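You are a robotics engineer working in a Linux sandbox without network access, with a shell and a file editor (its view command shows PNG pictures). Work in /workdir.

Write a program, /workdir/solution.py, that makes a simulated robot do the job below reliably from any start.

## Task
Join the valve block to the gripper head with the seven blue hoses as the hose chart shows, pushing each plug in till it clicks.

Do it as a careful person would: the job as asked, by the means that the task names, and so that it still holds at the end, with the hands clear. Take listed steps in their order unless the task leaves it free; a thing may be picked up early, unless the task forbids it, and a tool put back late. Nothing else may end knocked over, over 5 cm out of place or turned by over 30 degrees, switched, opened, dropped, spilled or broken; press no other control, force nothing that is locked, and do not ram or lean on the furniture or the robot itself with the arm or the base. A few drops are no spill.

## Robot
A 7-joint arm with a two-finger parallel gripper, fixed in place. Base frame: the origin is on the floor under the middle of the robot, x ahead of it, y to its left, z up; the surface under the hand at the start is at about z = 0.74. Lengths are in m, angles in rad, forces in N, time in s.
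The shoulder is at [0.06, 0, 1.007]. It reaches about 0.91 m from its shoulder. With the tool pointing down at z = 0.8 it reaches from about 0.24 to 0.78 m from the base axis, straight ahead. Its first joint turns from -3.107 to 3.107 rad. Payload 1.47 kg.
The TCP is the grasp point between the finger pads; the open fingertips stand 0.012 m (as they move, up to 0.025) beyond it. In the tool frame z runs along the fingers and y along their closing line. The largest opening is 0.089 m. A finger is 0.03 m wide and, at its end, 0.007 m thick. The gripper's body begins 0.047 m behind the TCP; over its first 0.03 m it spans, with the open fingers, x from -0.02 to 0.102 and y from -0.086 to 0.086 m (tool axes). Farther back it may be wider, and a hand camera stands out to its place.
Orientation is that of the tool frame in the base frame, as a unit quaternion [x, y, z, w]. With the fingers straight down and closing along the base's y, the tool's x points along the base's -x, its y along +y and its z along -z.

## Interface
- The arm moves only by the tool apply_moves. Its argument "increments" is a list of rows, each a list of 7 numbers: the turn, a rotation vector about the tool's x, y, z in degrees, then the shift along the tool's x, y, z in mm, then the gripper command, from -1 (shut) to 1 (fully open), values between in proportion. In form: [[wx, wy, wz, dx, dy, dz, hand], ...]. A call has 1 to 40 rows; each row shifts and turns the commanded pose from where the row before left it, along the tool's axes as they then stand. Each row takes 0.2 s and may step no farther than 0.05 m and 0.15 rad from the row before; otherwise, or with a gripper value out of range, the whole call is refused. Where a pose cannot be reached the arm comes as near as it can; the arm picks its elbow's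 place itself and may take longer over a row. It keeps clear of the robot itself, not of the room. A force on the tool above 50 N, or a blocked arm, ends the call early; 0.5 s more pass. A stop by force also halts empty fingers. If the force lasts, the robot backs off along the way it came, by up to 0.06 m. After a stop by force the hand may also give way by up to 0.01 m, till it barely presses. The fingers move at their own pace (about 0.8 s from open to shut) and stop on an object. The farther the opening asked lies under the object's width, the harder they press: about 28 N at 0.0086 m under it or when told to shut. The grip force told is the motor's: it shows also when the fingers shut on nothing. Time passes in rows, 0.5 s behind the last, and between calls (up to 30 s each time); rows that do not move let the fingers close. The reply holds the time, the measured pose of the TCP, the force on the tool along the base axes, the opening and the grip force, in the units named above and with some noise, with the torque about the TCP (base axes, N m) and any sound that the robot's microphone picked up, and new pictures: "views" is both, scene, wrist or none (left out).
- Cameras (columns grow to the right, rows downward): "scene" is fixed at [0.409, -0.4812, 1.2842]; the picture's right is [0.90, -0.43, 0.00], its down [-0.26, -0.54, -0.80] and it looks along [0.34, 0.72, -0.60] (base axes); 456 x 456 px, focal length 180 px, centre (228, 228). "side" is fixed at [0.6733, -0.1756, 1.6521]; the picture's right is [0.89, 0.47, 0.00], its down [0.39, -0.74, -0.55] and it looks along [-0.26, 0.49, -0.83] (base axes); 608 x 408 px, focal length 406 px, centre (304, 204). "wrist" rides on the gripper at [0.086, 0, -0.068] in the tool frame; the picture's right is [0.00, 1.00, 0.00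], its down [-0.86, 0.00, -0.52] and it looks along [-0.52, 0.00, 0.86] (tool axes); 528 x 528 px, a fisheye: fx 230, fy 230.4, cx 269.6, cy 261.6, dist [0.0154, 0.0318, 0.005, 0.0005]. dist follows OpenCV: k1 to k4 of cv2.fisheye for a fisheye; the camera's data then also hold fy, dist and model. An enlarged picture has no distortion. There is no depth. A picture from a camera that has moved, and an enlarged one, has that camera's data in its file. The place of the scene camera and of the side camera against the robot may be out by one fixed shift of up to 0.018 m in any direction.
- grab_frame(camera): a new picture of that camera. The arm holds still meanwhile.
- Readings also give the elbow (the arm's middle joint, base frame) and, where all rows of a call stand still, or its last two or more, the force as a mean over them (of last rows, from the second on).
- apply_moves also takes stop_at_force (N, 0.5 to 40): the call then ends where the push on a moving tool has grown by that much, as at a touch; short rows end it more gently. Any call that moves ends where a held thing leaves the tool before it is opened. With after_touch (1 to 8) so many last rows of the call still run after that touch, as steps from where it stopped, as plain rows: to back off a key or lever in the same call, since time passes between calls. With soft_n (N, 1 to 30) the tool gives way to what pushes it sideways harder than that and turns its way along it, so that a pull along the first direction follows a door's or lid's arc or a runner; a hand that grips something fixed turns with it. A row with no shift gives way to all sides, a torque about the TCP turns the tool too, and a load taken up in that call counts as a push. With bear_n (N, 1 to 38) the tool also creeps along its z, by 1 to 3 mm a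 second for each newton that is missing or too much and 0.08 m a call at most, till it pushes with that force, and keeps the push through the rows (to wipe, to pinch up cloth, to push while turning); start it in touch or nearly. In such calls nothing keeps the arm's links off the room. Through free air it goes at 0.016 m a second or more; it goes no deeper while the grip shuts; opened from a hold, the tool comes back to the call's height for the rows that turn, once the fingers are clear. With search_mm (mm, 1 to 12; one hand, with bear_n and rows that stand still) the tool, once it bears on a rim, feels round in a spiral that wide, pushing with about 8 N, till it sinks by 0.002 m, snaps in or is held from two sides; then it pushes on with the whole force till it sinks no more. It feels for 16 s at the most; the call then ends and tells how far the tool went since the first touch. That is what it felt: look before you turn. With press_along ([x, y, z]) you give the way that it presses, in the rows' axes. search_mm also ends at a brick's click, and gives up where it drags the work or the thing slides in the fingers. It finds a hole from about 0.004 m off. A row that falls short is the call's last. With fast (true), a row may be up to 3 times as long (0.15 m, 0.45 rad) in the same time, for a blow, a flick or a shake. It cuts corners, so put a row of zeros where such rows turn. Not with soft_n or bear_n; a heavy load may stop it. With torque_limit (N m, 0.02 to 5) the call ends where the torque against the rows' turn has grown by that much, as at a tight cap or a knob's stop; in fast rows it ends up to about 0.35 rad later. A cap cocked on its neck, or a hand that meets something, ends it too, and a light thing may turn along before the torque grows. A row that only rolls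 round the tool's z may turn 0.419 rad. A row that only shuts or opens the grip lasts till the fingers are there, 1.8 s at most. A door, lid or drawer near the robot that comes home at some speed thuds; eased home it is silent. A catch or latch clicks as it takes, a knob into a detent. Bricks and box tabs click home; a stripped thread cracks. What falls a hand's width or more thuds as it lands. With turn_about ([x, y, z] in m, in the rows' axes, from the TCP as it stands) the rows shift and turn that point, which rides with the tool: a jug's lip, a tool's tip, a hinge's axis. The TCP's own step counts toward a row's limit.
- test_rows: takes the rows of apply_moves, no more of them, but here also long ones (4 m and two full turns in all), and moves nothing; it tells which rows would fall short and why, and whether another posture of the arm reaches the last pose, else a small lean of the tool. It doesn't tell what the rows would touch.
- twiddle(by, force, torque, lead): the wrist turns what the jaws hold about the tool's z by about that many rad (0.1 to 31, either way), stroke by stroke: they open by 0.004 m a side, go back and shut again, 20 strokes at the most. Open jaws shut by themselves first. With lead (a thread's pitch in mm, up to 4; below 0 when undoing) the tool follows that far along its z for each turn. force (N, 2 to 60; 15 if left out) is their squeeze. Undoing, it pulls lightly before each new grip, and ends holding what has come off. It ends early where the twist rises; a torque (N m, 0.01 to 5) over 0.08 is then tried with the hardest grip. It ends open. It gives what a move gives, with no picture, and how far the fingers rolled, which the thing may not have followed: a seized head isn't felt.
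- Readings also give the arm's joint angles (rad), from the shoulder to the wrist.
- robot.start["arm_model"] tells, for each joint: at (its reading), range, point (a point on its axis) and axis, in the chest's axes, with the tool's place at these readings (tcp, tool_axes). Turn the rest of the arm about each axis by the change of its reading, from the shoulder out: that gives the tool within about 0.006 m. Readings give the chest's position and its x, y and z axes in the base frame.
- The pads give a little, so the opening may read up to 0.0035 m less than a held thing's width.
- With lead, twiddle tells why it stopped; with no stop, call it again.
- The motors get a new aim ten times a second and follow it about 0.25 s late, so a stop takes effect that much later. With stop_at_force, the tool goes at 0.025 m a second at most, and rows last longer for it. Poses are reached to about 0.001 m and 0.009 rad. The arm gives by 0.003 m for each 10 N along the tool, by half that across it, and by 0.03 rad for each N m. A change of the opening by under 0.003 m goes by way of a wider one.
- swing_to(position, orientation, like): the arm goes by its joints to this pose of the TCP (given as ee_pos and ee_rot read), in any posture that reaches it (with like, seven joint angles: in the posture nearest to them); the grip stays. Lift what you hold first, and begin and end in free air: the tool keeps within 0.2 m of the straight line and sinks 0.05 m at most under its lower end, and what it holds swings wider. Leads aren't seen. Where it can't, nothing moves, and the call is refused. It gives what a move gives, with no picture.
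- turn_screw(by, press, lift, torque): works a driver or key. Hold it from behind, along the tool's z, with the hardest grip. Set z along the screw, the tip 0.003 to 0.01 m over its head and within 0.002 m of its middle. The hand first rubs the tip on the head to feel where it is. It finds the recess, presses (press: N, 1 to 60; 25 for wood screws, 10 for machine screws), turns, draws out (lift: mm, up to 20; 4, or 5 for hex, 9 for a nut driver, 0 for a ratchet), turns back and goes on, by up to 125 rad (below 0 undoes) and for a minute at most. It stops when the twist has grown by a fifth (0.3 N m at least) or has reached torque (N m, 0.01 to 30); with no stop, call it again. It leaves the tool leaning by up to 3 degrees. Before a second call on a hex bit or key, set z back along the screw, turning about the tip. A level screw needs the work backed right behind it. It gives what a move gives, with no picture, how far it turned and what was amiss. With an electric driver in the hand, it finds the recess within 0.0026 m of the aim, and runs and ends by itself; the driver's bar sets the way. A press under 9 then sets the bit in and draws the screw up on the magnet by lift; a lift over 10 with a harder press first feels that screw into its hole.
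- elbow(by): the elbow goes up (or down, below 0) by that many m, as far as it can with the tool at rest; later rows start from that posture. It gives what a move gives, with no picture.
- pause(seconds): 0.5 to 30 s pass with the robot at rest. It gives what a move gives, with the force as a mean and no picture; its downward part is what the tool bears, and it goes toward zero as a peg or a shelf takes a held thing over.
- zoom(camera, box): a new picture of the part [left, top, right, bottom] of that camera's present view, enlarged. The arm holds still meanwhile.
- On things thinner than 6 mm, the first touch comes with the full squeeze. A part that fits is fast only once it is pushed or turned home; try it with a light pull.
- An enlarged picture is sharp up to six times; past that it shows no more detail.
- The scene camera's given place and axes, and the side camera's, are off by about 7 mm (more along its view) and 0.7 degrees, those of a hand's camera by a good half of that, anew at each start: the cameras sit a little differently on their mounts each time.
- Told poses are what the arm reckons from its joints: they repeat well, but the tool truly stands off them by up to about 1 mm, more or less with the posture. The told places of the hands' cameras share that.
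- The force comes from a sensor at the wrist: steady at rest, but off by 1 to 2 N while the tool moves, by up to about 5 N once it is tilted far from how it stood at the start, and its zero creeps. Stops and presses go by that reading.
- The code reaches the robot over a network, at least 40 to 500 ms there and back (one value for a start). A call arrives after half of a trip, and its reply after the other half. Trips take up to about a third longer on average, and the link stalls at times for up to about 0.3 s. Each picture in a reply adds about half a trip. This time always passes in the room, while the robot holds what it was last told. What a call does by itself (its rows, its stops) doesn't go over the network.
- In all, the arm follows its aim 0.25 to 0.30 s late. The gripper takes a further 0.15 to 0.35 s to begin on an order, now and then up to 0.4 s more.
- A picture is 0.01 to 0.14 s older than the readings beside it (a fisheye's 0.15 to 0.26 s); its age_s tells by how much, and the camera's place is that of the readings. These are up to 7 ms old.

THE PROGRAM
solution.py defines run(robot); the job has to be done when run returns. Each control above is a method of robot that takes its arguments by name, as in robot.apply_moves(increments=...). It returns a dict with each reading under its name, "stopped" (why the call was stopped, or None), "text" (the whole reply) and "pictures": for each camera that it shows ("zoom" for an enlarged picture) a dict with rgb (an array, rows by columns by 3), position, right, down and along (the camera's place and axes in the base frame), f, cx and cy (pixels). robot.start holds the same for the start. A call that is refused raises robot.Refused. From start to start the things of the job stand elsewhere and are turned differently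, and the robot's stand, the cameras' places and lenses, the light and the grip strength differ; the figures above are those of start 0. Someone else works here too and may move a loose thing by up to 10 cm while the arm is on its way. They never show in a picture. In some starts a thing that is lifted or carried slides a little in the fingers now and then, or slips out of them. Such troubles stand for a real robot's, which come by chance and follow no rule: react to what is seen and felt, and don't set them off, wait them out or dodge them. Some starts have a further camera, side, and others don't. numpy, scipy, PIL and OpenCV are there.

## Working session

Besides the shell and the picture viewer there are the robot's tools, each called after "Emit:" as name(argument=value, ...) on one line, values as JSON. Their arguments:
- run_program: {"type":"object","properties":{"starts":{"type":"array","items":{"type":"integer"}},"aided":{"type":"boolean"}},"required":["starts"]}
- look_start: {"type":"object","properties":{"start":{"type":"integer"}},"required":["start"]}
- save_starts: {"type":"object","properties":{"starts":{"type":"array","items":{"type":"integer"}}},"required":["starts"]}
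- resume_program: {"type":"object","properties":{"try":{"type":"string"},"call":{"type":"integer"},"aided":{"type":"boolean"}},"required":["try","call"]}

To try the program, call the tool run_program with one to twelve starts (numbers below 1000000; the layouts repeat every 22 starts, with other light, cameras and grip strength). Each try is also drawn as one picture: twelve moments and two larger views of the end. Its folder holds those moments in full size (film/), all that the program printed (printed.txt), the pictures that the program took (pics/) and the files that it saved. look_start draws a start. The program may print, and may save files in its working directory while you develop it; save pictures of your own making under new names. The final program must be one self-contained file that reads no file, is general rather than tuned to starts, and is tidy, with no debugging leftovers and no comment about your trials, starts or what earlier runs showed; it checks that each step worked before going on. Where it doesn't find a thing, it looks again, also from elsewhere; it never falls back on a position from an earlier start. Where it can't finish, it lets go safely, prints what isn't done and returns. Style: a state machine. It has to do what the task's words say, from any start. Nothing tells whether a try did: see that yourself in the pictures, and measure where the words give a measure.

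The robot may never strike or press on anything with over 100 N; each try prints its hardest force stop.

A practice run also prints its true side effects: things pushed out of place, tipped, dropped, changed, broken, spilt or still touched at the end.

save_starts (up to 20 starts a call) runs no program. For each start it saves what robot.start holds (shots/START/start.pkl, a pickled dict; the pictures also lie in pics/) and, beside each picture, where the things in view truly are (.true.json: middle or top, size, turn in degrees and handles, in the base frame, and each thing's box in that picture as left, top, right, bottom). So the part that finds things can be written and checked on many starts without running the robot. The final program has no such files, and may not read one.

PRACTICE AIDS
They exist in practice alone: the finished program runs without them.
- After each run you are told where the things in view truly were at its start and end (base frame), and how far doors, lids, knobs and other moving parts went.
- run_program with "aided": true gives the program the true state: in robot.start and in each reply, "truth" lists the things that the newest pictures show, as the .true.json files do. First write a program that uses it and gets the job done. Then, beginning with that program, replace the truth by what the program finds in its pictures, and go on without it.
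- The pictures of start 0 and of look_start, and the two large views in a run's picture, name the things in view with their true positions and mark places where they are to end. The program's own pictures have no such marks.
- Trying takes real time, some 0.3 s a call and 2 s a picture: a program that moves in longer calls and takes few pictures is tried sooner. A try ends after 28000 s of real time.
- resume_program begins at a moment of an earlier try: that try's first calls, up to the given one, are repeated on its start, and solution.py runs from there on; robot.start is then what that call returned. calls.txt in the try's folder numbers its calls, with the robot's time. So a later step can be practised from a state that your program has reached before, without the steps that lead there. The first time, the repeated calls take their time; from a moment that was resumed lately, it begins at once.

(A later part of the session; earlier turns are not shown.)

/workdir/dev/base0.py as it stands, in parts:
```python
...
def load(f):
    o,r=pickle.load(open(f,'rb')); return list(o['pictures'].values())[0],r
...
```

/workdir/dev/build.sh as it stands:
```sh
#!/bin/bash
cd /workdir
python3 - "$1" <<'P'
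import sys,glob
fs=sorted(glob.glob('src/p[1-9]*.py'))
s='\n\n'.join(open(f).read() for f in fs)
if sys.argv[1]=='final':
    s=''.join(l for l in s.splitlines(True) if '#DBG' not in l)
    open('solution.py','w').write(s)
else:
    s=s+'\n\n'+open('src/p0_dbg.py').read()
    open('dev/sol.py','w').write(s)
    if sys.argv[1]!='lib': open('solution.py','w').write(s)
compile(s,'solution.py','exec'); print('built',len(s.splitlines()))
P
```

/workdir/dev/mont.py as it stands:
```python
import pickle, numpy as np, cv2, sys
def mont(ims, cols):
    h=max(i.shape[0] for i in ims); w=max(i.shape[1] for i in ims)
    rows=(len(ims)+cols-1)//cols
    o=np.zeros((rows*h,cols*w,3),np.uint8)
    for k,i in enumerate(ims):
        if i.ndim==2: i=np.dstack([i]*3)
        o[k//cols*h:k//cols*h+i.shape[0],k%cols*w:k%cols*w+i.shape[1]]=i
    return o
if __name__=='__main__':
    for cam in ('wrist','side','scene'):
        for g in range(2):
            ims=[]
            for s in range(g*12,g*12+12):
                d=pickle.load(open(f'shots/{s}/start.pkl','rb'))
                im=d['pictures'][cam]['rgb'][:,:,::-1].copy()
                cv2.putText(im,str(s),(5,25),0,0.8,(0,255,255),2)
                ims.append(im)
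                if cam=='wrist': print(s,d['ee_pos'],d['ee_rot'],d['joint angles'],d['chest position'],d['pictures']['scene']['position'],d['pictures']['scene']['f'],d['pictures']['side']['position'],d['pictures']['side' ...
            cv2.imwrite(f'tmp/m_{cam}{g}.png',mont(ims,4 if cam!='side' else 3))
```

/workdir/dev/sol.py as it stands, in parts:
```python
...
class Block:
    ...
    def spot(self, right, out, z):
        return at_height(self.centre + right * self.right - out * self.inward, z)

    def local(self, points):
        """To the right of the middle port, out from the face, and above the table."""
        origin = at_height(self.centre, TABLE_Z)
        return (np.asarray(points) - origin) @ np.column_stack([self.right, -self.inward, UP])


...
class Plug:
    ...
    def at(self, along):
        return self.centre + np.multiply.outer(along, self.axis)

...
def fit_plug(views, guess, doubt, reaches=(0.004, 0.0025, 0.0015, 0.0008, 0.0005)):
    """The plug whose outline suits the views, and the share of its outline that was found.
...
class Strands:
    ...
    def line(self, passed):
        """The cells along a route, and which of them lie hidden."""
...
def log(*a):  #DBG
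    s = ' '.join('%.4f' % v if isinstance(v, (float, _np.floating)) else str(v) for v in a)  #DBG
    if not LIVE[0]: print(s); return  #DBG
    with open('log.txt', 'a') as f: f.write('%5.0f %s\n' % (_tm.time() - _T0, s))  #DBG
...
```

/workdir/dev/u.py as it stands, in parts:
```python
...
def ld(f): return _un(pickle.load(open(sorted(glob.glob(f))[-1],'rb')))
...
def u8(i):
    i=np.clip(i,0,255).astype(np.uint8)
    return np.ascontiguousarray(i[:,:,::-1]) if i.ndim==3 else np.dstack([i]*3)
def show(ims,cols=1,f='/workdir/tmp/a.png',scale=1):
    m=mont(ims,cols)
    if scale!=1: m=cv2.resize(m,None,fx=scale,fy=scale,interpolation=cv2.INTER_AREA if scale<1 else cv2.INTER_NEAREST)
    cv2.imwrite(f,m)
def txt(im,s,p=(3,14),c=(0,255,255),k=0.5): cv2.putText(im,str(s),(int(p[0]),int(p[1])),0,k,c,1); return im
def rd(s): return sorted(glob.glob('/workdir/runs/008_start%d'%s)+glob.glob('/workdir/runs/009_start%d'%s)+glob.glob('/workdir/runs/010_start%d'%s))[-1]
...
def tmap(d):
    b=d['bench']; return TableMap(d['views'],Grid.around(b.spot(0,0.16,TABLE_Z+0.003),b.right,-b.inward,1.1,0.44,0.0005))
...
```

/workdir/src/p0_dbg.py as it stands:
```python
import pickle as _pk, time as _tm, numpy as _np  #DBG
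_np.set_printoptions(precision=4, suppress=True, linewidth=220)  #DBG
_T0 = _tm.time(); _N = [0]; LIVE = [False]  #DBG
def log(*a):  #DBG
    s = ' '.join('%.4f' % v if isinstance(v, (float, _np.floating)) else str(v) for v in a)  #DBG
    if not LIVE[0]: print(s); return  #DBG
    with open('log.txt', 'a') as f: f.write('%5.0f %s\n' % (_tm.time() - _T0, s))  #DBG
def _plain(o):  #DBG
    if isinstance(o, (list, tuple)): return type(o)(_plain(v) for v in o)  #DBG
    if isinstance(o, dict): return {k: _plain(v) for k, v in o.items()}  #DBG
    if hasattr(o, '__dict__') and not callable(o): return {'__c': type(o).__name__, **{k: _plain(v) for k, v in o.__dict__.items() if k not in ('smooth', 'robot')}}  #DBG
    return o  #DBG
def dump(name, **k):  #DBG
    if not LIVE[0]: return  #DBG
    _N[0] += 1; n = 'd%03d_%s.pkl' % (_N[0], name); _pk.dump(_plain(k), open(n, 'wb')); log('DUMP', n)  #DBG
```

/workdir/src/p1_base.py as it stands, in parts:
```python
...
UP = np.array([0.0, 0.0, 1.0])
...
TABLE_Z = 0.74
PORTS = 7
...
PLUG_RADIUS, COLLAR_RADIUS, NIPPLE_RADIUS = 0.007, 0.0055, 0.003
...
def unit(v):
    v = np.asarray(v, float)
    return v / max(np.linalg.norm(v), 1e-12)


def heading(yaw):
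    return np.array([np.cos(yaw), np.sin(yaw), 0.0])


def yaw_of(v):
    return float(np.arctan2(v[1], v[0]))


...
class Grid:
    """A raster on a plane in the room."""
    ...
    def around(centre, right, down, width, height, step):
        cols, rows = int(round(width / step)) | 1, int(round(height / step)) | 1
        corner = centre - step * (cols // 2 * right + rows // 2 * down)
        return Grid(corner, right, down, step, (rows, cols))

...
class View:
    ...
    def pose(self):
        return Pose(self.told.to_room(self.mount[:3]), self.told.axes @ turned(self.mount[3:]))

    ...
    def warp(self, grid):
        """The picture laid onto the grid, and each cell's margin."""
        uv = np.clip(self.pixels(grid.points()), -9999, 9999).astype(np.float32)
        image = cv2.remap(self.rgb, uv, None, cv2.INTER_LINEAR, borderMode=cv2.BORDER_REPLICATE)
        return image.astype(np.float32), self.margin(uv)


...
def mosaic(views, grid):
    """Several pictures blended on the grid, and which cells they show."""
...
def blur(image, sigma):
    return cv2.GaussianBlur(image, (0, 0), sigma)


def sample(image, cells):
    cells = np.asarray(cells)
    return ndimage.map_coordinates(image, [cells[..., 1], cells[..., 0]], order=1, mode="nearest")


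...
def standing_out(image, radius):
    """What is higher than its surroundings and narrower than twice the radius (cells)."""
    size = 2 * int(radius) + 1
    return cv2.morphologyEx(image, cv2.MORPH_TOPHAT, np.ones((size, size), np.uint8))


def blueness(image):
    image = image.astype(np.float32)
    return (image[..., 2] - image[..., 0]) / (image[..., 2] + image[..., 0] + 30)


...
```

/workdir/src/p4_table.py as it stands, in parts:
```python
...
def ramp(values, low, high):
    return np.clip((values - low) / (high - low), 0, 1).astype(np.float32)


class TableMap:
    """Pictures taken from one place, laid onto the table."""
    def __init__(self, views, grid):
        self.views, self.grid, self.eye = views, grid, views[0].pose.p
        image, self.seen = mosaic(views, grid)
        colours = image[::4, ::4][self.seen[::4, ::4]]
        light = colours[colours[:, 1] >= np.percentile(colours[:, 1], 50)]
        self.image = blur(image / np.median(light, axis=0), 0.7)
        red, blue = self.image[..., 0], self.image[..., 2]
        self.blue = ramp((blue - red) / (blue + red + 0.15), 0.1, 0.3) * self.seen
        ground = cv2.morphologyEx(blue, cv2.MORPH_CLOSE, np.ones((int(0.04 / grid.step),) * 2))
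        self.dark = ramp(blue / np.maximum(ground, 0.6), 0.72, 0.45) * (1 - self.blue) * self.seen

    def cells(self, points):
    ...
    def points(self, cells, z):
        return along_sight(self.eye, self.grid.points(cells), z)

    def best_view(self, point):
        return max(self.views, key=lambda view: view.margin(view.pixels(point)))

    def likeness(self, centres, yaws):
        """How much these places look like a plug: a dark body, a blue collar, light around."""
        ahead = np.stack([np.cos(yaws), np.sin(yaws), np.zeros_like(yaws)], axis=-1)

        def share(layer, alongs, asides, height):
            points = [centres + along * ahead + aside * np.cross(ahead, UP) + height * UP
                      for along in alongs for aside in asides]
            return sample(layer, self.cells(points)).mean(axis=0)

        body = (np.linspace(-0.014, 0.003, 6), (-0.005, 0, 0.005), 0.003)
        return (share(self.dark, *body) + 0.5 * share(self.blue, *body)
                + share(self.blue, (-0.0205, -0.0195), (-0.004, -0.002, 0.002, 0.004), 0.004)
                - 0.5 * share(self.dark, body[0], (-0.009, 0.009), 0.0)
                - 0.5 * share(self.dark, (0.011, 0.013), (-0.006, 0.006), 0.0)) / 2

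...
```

View /workdir/tmp/a.png

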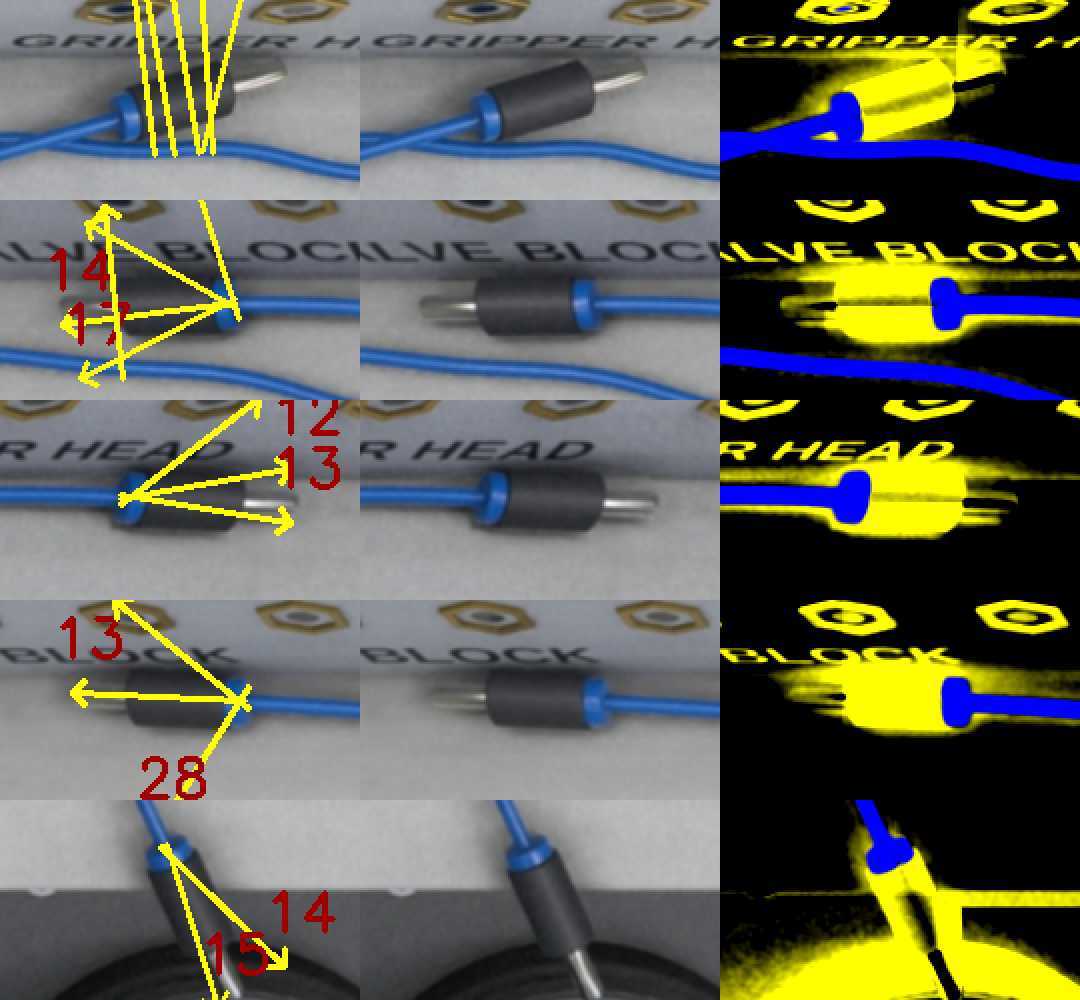

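```bash
cd /workdir && python3 - <<'E'
s=open('/workdir/src/p4_table.py').read()
s=s.replace("""        ground = cv2.morphologyEx(blue, cv2.MORPH_CLOSE, np.ones((int(0.04 / grid.step),) * 2))
        self.dark = ramp(blue / np.maximum(ground, 0.6), 0.72, 0.45) * (1 - self.blue) * self.seen
""","        self.dark = ramp(blue, 0.7, 0.45) * (1 - self.blue) * self.seen\n")
a=s.index("    def likeness(")
s=s[:a]+'''    def likeness(self, cells, ways):
        """How much the cells look like a blue collar with a hose behind and a dark body ahead."""
        sideways = ways[..., ::-1] * [-1, 1]

        def share(layer, alongs, asides):
            spots = [np.float32(cells + (along * ways + aside * sideways) / self.grid.step)
                     for along in alongs for aside in asides]
            return np.mean([cv2.remap(layer, spot, None, cv2.INTER_LINEAR) for spot in spots], axis=0)

        collar = share(self.blue, (-0.0007, 0.0007), (-0.0044, -0.003, 0.003, 0.0044))
        hose = share(self.blue, (-0.007, -0.011, -0.015), (-0.001, 0.001))
        beside = share(self.blue, (0,), (-0.008, 0.008)) + share(self.blue, (-0.009,), (-0.004, 0.004))
        body = share(self.dark + 0.3 * self.blue, np.linspace(0.006, 0.022, 5), (-0.0055, 0, 0.0055))
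        return (collar + hose + 1.5 * body - 0.3 * beside) / 3.5

    def plugs(self):
        """Every plug that shows, as if it lay on the table; the surest first."""
        radius = int(0.005 / self.grid.step)
        near_dark = cv2.dilate(blur(self.dark, 0.5 * radius), np.ones((5 * radius,) * 2)) > 0.5
        cells = 2.0 * np.argwhere(((self.blue > 0.8) & near_dark)[::2, ::2])[:30000, ::-1]
        if not len(cells):
            return []
        ways = np.array([heading(turn)[:2] for turn in np.radians(np.arange(0, 360, 6))])
        likeness = self.likeness(cells[:, None], ways)
        score = likeness.max(axis=1)
        found = []
        self.dbg = []  #DBG
        for _ in range(40):
            best = np.argmax(score)
            if score[best] < 0.65:
                break
            way = ways[np.argmax(likeness[best])] @ [self.grid.right, self.grid.down]
            collar = self.points(cells[best], TABLE_Z + PLUG_RADIUS + 0.002) - 0.002 * UP
            plug, share = fit_plug([self.best_view(collar)], Plug(collar + 0.02 * way, yaw_of(way)),
                                   (0.005, 0.005, 0.0001, 0.3, 0.005), (0.003, 0.0015, 0.001))
            plug.dbg = (round(float(score[best]), 2), round(share, 2)); self.dbg.append(plug)  #DBG
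            found.append((score[best] + 0.5 * share, plug))
            score[np.linalg.norm(cells - cells[best], axis=1) < 1.5 * radius] = 0
        plugs = []
        for quality, plug in sorted(found, key=lambda entry: -entry[0]):
            if quality > 1.0 and all(math.dist(plug.at(-0.005), other.at(-0.005)) > 0.01
                                     for other in plugs):
                plugs.append(plug)
        return plugs
'''
open('/workdir/src/p4_table.py','w').write(s)
E
dev/build.sh lib; cd dev; cat > t4.py <<'E'
from u import *
ims=[]
q=lambda d:d[0]+.5*d[1]
for s in range(22):
    d=ld(rd(s)+'/d004_over.pkl'); t=time.time(); m=tmap(d); t1=time.time(); ps=m.plugs()
    prof=np.median(m.image[:,300:-300,1],axis=1); r=np.argmin(np.diff(prof)[500:-30])+500
    print(s,len(ps),'%.1f'%(time.time()-t1),len(m.dbg),'worst',sorted([p.dbg for p in ps],key=q)[:2],'rej',sorted([p.dbg for p in m.dbg if p not in ps],key=q)[-2:],'edge %.3f'%d['bench'].local(m.grid.points([0,r]))[1])
E
python3 t4.py
```

```text
built 934
0 14 0.4 23 worst [(0.98, 0.74), (0.97, 0.8)] rej [(0.68, 0.55), (0.78, 0.55)] edge 0.304
1 14 0.4 25 worst [(0.99, 0.69), (0.96, 0.77)] rej [(0.74, 0.53), (0.71, 0.79)] edge 0.304
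2 14 0.4 22 worst [(0.93, 0.8), (0.96, 0.79)] rej [(0.72, 0.71), (0.72, 0.71)] edge 0.303
3 14 0.5 32 worst [(0.95, 0.73), (1.0, 0.75)] rej [(0.73, 0.8), (0.75, 0.86)] edge 0.302
4 14 0.4 24 worst [(0.99, 0.8), (1.0, 0.8)] rej [(0.72, 0.38), (0.73, 0.57)] edge 0.304
5 14 0.5 26 worst [(0.99, 0.83), (0.99, 0.86)] rej [(0.75, 0.72), (0.71, 0.86)] edge 0.304
6 14 0.6 24 worst [(1.0, 0.53), (0.95, 0.83)] rej [(0.77, 0.32), (0.77, 0.74)] edge 0.304
7 14 0.4 23 worst [(1.0, 0.63), (0.96, 0.8)] rej [(0.66, 0.42), (0.71, 0.57)] edge 0.303
8 14 0.4 21 worst [(1.0, 0.82), (0.98, 0.88)] rej [(0.72, 0.63), (0.68, 0.83)] edge 0.304
9 14 0.4 22 worst [(1.0, 0.59), (1.0, 0.73)] rej [(0.71, 0.84), (0.74, 0.83)] edge 0.303
10 14 0.4 25 worst [(0.95, 0.8), (0.95, 0.85)] rej [(0.72, 0.79), (0.77, 0.72)] edge 0.304
11 14 0.5 26 worst [(0.96, 0.79), (0.98, 0.79)] rej [(0.77, 0.65), (0.79, 0.73)] edge 0.304
12 14 0.8 28 worst [(1.0, 0.56), (1.0, 0.69)] rej [(0.7, 0.58), (0.77, 0.49)] edge 0.305
13 14 0.6 21 worst [(1.0, 0.79), (1.0, 0.8)] rej [(0.73, 0.42), (0.67, 0.65)] edge 0.303
14 14 0.6 24 worst [(1.0, 0.67), (0.98, 0.77)] rej [(0.71, 0.7), (0.77, 0.79)] edge 0.304
15 14 0.4 20 worst [(0.99, 0.81), (0.98, 0.83)] rej [(0.74, 0.31), (0.76, 0.38)] edge 0.304
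16 14 0.5 30 worst [(0.99, 0.5), (1.0, 0.71)] rej [(0.71, 0.63), (0.69, 0.76)] edge 0.304
17 14 0.4 20 worst [(0.95, 0.84), (0.98, 0.8)] rej [(0.71, 0.48), (0.72, 0.58)] edge 0.304
18 14 0.4 25 worst [(1.0, 0.74), (1.0, 0.75)] rej [(0.77, 0.6), (0.76, 0.83)] edge 0.304
19 14 0.5 30 worst [(0.98, 0.25), (0.99, 0.7)] rej [(0.85, 0.25), (0.72, 0.51)] edge 0.306
20 14 0.4 22 worst [(1.0, 0.54), (0.99, 0.63)] rej [(0.68, 0.87), (0.74, 0.84)] edge 0.304
21 14 0.4 25 worst [(0.99, 0.75), (0.97, 0.82)] rej [(0.71, 0.71), (0.68, 0.8)] edge 0.303
```

```bash
cd /workdir
cd dev && cat > t8.py <<'E'
from u import *
ims=[]
for s in (0,3,9,21):
    d=ld(rd(s)+'/d003*'); b=d['bench']
    g=Grid.around(b.spot(0,-0.25,0.95),b.right,-UP,0.6,0.26,0.001)
    ims.append(u8(d['view'].warp(g)[0]))
    c=ld(rd(s)+'/d002*')
    col=[]
    for k,bl in enumerate(c['blocks']):
        g=Grid.around(bl.centre+0.018*UP,bl.right,-UP,0.3,0.064,0.0005)
        col.append(u8(mosaic([x[0] for x in c['sightings'][2*k:2*k+2]],g)[0]))
    ims.append(np.vstack(col))
show(ims,2)
E
python3 t8.py
```

```text
(no output)
```

View /workdir/tmp/a.png

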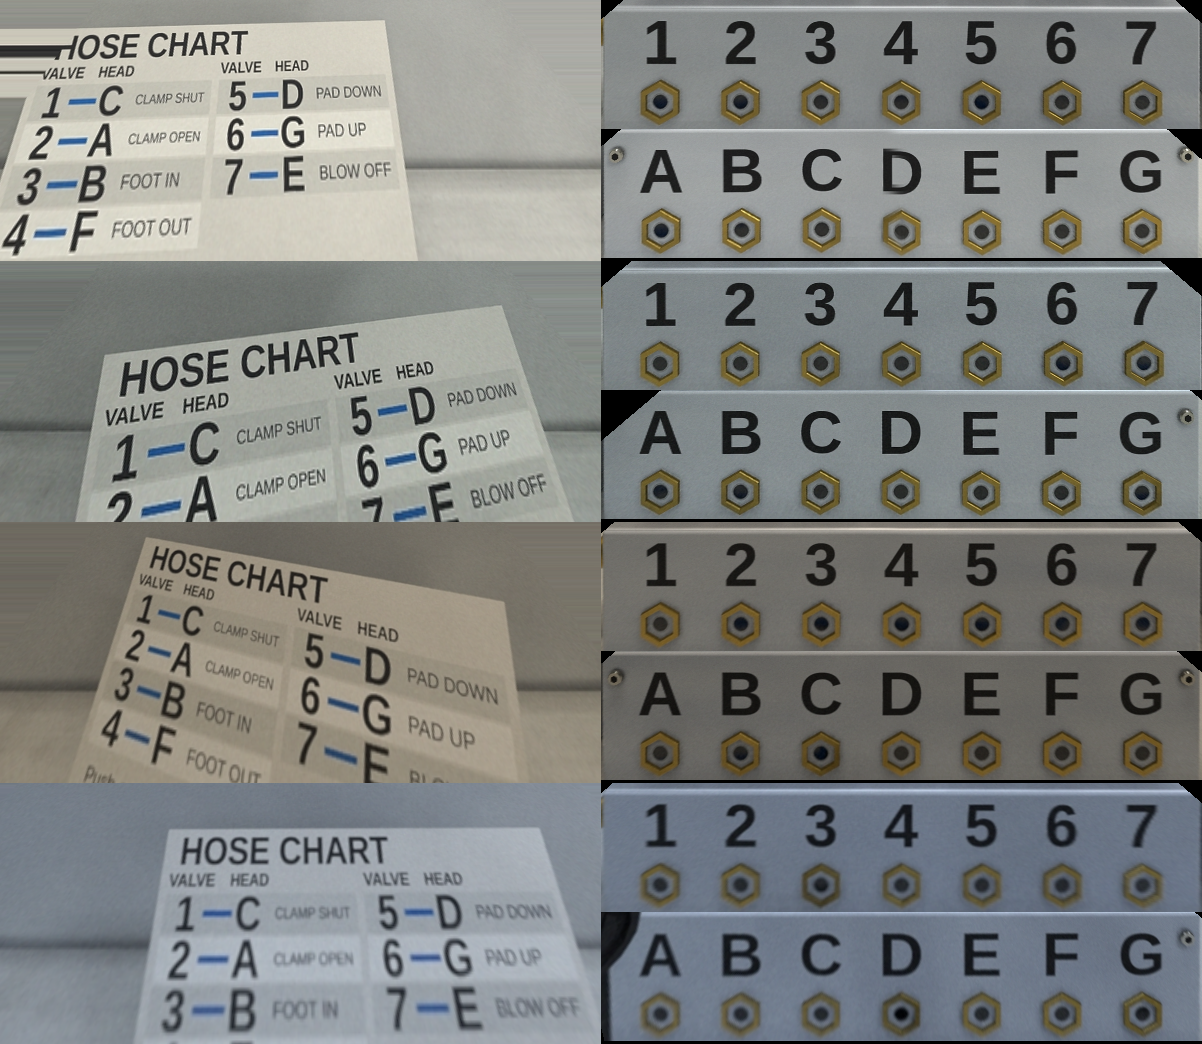

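```bash
cd /workdir/dev && python3 -c "
from u import *
ims=[txt(cv2.resize(u8(ld(rd(s)+'/d003*')['view'].rgb),(264,264),interpolation=cv2.INTER_AREA),s) for s in range(22)]
ims+=[cv2.resize(u8(ld(rd(s)+'/d003*')['wide'].rgb),(264,264),interpolation=cv2.INTER_AREA) for s in (0,3)]
show(ims,6)"
```

```text
(no output)
```

View /workdir/tmp/a.png

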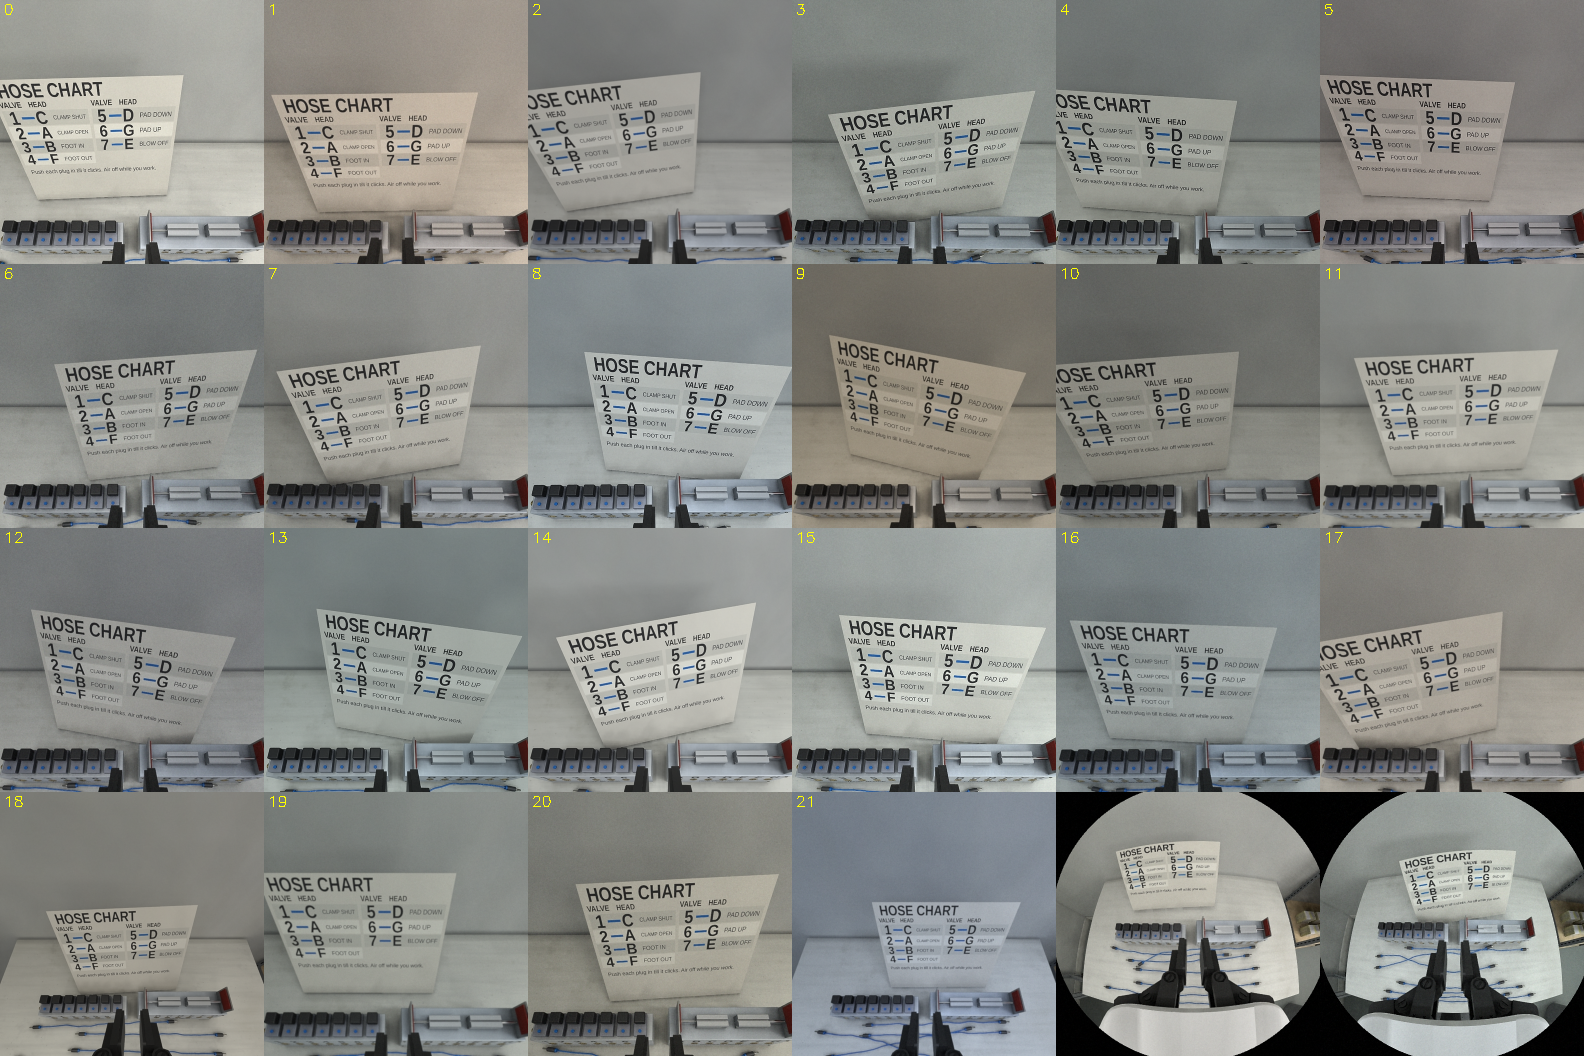

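```bash
cd /workdir && python3 -c "
import json,glob,collections
c=collections.Counter()
for f in glob.glob('shots/*/pics/*.true.json'):
    d=json.load(open(f))
    for t in (d if isinstance(d,list) else d.get('things',d)): c[t['name']]+=1
print(c)"
cat > src/p2b_chart.py <<'E'
# --------------------------------------------------------------------------- the chart

def chart_grid(bench):
    """A plane that leans back behind the blocks, about as the chart does."""
    return Grid.around(bench.spot(0, -0.25, TABLE_Z + 0.22), bench.right,
                       -unit(UP + 0.35 * bench.inward), 1.0, 0.5, 0.001)


def find_dashes(view, grid):
    """The chart's blue dashes: the middle cell of each, and the way from there to its right end."""
    image, margin = view.warp(grid)
    blue = standing_out(blueness(blur(image, 1)), 12) * (margin > 0)
    count, labels, stats, _ = cv2.connectedComponentsWithStats((blue > 0.15).astype(np.uint8))
    dashes = []
    for label in range(1, count):
        if 50 < stats[label, cv2.CC_STAT_AREA] < 900:
            cells = np.argwhere(labels == label)[:, ::-1]
            spreads, ways = np.linalg.eigh(np.cov(cells.T))
            if spreads[1] > 5 * spreads[0] and abs(ways[0, 1]) > 0.8:
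                dashes.append((cells.mean(axis=0),
                               ways[:, 1] * np.sign(ways[0, 1]) * np.sqrt(3 * spreads[1])))
    return sorted(dashes, key=lambda dash: dash[0][1])[:PORTS]


def glyph(gray):
    """The dark sign in the middle of a patch, brought to one size and to unit contrast."""
    gray = cv2.normalize(blur(gray, 0.8), None, 0, 255, cv2.NORM_MINMAX).astype(np.uint8)
    ink = cv2.threshold(gray, 0, 1, cv2.THRESH_BINARY_INV + cv2.THRESH_OTSU)[1]
    labels = cv2.connectedComponents(ink)[1]
    central = np.outer(np.hanning(ink.shape[0]), np.hanning(ink.shape[1])) * ink
    sign = labels == np.argmax(np.bincount(labels.ravel(), central.ravel()))
    col, row, width, height = cv2.boundingRect(sign.astype(np.uint8))
    sign = blur(cv2.resize(np.float32(sign[row:row + height, col:col + width]), (24, 24)), 0.8)
    return unit((sign - sign.mean()).ravel())


def port_labels(views, block):
    """The sign above each port."""
    return np.array([glyph(mosaic(views, Grid.around(port + 0.029 * UP, block.right, -UP,
                                                     0.032, 0.032, 0.0005))[0][..., 1])
                     for port in block.ports()])


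def read_chart(view, grid, labels):
    """For each port of the valve block the head's port that the chart joins to it, or None."""
    dashes = find_dashes(view, grid)
    if len(dashes) < PORTS:
        return None
    gray = view.warp(grid)[0][..., 2]
    u, v = np.meshgrid(np.linspace(-1.4, 1.4, 64), np.linspace(-0.5, 0.5, 56))
    signs = []
    for middle, half in dashes:
        below = sorted((other - middle for other, _ in dashes), key=np.linalg.norm)[1]
        signs.append([glyph(sample(gray, middle + (u + side)[..., None] * half
                                   + v[..., None] * below * np.sign(below[1])))
                      for side in (-2.3, 2.3)])
    ports = []
    for side, known in enumerate(labels):
        fits = np.array(signs)[:, side] @ known.T
        ports.append(linear_sum_assignment(fits, maximize=True)[1])
        chosen = fits[np.arange(PORTS), ports[-1]]
        log('chart fits', chosen.min(), (chosen - np.sort(fits, axis=1)[:, -2]).min())  #DBG
        if chosen.min() < 0.6 or (chosen < fits.max(axis=1) - 0.03).any():
            return None
    return ports[1][np.argsort(ports[0])].tolist()
E
dev/build.sh lib; cd dev; cat > t8.py <<'E'
from u import *
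sol.log=lambda *a: print(np.round(a[1:],2),end=' ')
for s in range(22):
    d=ld(rd(s)+'/d003*'); c=ld(rd(s)+'/d002*')
    labels=[port_labels([x[0] for x in c['sightings'][2*k:2*k+2]],bl) for k,bl in enumerate(c['blocks'])]
    g=chart_grid(d['bench'])
    print(s,len(find_dashes(d['wide'],g)),len(find_dashes(d['view'],g)),read_chart(d['view'],g,labels),read_chart(d['wide'],g,labels))
E
python3 t8.py
```

```text
Counter({'hose plug': 1200, 'blue air hose': 720})
built 1001
[0.96 0.26] [0.94 0.19] [0.92 0.27] [0.9  0.19] 0 7 7 [2, 0, 1, 5, 3, 6, 4] [2, 0, 1, 5, 3, 6, 4]
[0.94 0.25] [0.96 0.16] [0.43 0.12] 1 7 7 [2, 0, 1, 5, 3, 6, 4] None
[ 0.3  -0.03] [0.62 0.19] [0.46 0.04] 2 7 7 None None
[0.97 0.25] [0.98 0.17] [0.93 0.26] [0.9  0.18] 3 7 7 [2, 0, 1, 5, 3, 6, 4] [2, 0, 1, 5, 3, 6, 4]
[ 0.24 -0.08] [0.91 0.27] [0.88 0.15] 4 7 7 None [2, 0, 1, 5, 3, 6, 4]
[0.95 0.24] [0.97 0.18] [0.84 0.23] [0.91 0.19] 5 7 7 [2, 0, 1, 5, 3, 6, 4] [2, 0, 1, 5, 3, 6, 4]
[0.97 0.24] [0.96 0.18] [0.9  0.26] [0.87 0.16] 6 7 7 [2, 0, 1, 5, 3, 6, 4] [2, 0, 1, 5, 3, 6, 4]
[0.95 0.31] [0.97 0.15] [0.89 0.27] [0.9  0.16] 7 7 7 [2, 0, 1, 5, 3, 6, 4] [2, 0, 1, 5, 3, 6, 4]
[0.96 0.2 ] [0.97 0.18] [0.89 0.25] [0.89 0.17] 8 7 7 [2, 0, 1, 5, 3, 6, 4] [2, 0, 1, 5, 3, 6, 4]
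[0.95 0.26] [0.96 0.17] 9 6 7 [2, 0, 1, 5, 3, 6, 4] None
[0.96 0.23] [0.97 0.18] [0.81 0.3 ] [0.9  0.14] 10 7 7 [2, 0, 1, 5, 3, 6, 4] [2, 0, 1, 5, 3, 6, 4]
[0.96 0.22] [0.96 0.16] [ 0.05 -0.02] 11 7 7 [2, 0, 1, 5, 3, 6, 4] None
[0.96 0.24] [0.97 0.15] [0.89 0.24] [0.87 0.16] 12 7 7 [2, 0, 1, 5, 3, 6, 4] [2, 0, 1, 5, 3, 6, 4]
[0.96 0.25] [0.98 0.18] [0.92 0.27] [0.93 0.16] 13 7 7 [2, 0, 1, 5, 3, 6, 4] [2, 0, 1, 5, 3, 6, 4]
[0.97 0.26] [0.98 0.17] [0.91 0.23] [0.9  0.17] 14 7 7 [2, 0, 1, 5, 3, 6, 4] [2, 0, 1, 5, 3, 6, 4]
[0.97 0.22] [0.97 0.18] [0.91 0.26] [0.83 0.17] 15 7 7 [2, 0, 1, 5, 3, 6, 4] [2, 0, 1, 5, 3, 6, 4]
[0.96 0.23] [0.94 0.18] [0.87 0.23] [0.89 0.17] 16 7 7 [2, 0, 1, 5, 3, 6, 4] [2, 0, 1, 5, 3, 6, 4]
[0.96 0.24] [0.97 0.16] [0.85 0.28] [0.84 0.15] 17 7 7 [2, 0, 1, 5, 3, 6, 4] [2, 0, 1, 5, 3, 6, 4]
[0.96 0.26] [0.28 0.16] [0.91 0.23] [0.26 0.15] 18 7 7 None None
[0.97 0.3 ] [0.97 0.17] 19 6 7 [2, 0, 1, 5, 3, 6, 4] None
[0.96 0.29] [0.97 0.16] [0.88 0.27] [0.83 0.18] 20 7 7 [2, 0, 1, 5, 3, 6, 4] [2, 0, 1, 5, 3, 6, 4]
[0.93 0.27] [0.93 0.17] [0.85 0.27] [0.83 0.13] 21 7 7 [2, 0, 1, 5, 3, 6, 4] [2, 0, 1, 5, 3, 6, 4]
```

```bash
cd /workdir/dev && cat > t9.py <<'E'
from u import *
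s=8
d=ld(rd(s)+'/d003*'); c=ld(rd(s)+'/d002*'); b=d['bench']
g=Grid.around(b.spot(0,0,0.87),b.right,-UP,0.24,0.16,0.0004)
g2=Grid.around(b.spot(0,-0.03,0.84),b.right,-b.inward,0.24,0.16,0.0004)
vs=[c['sightings'][1][0],c['sightings'][2][0],d['view']]
ims=[u8(vs[0].warp(g)[0]),u8(vs[1].warp(g)[0]),u8(vs[2].warp(g2)[0])]
for v in vs: print(b.local(v.pose.p))
r=ld(rd(s)+'/d001*'); v=r['views'][1]; print(b.local(v.pose.p)); ims.append(u8(v.warp(g2)[0]))
for im in ims:
    for k in range(0,600,50): cv2.line(im,(k,0),(k,8),(0,0,255)); cv2.line(im,(0,k),(8,k),(0,0,255))
show(ims,2)
E
python3 t9.py
```

```text
[-0.1725  0.162   0.2519]
[0.1689 0.1623 0.2507]
[-0.0052  0.0713  0.5115]
[-0.0513  0.1725  0.4789]
```

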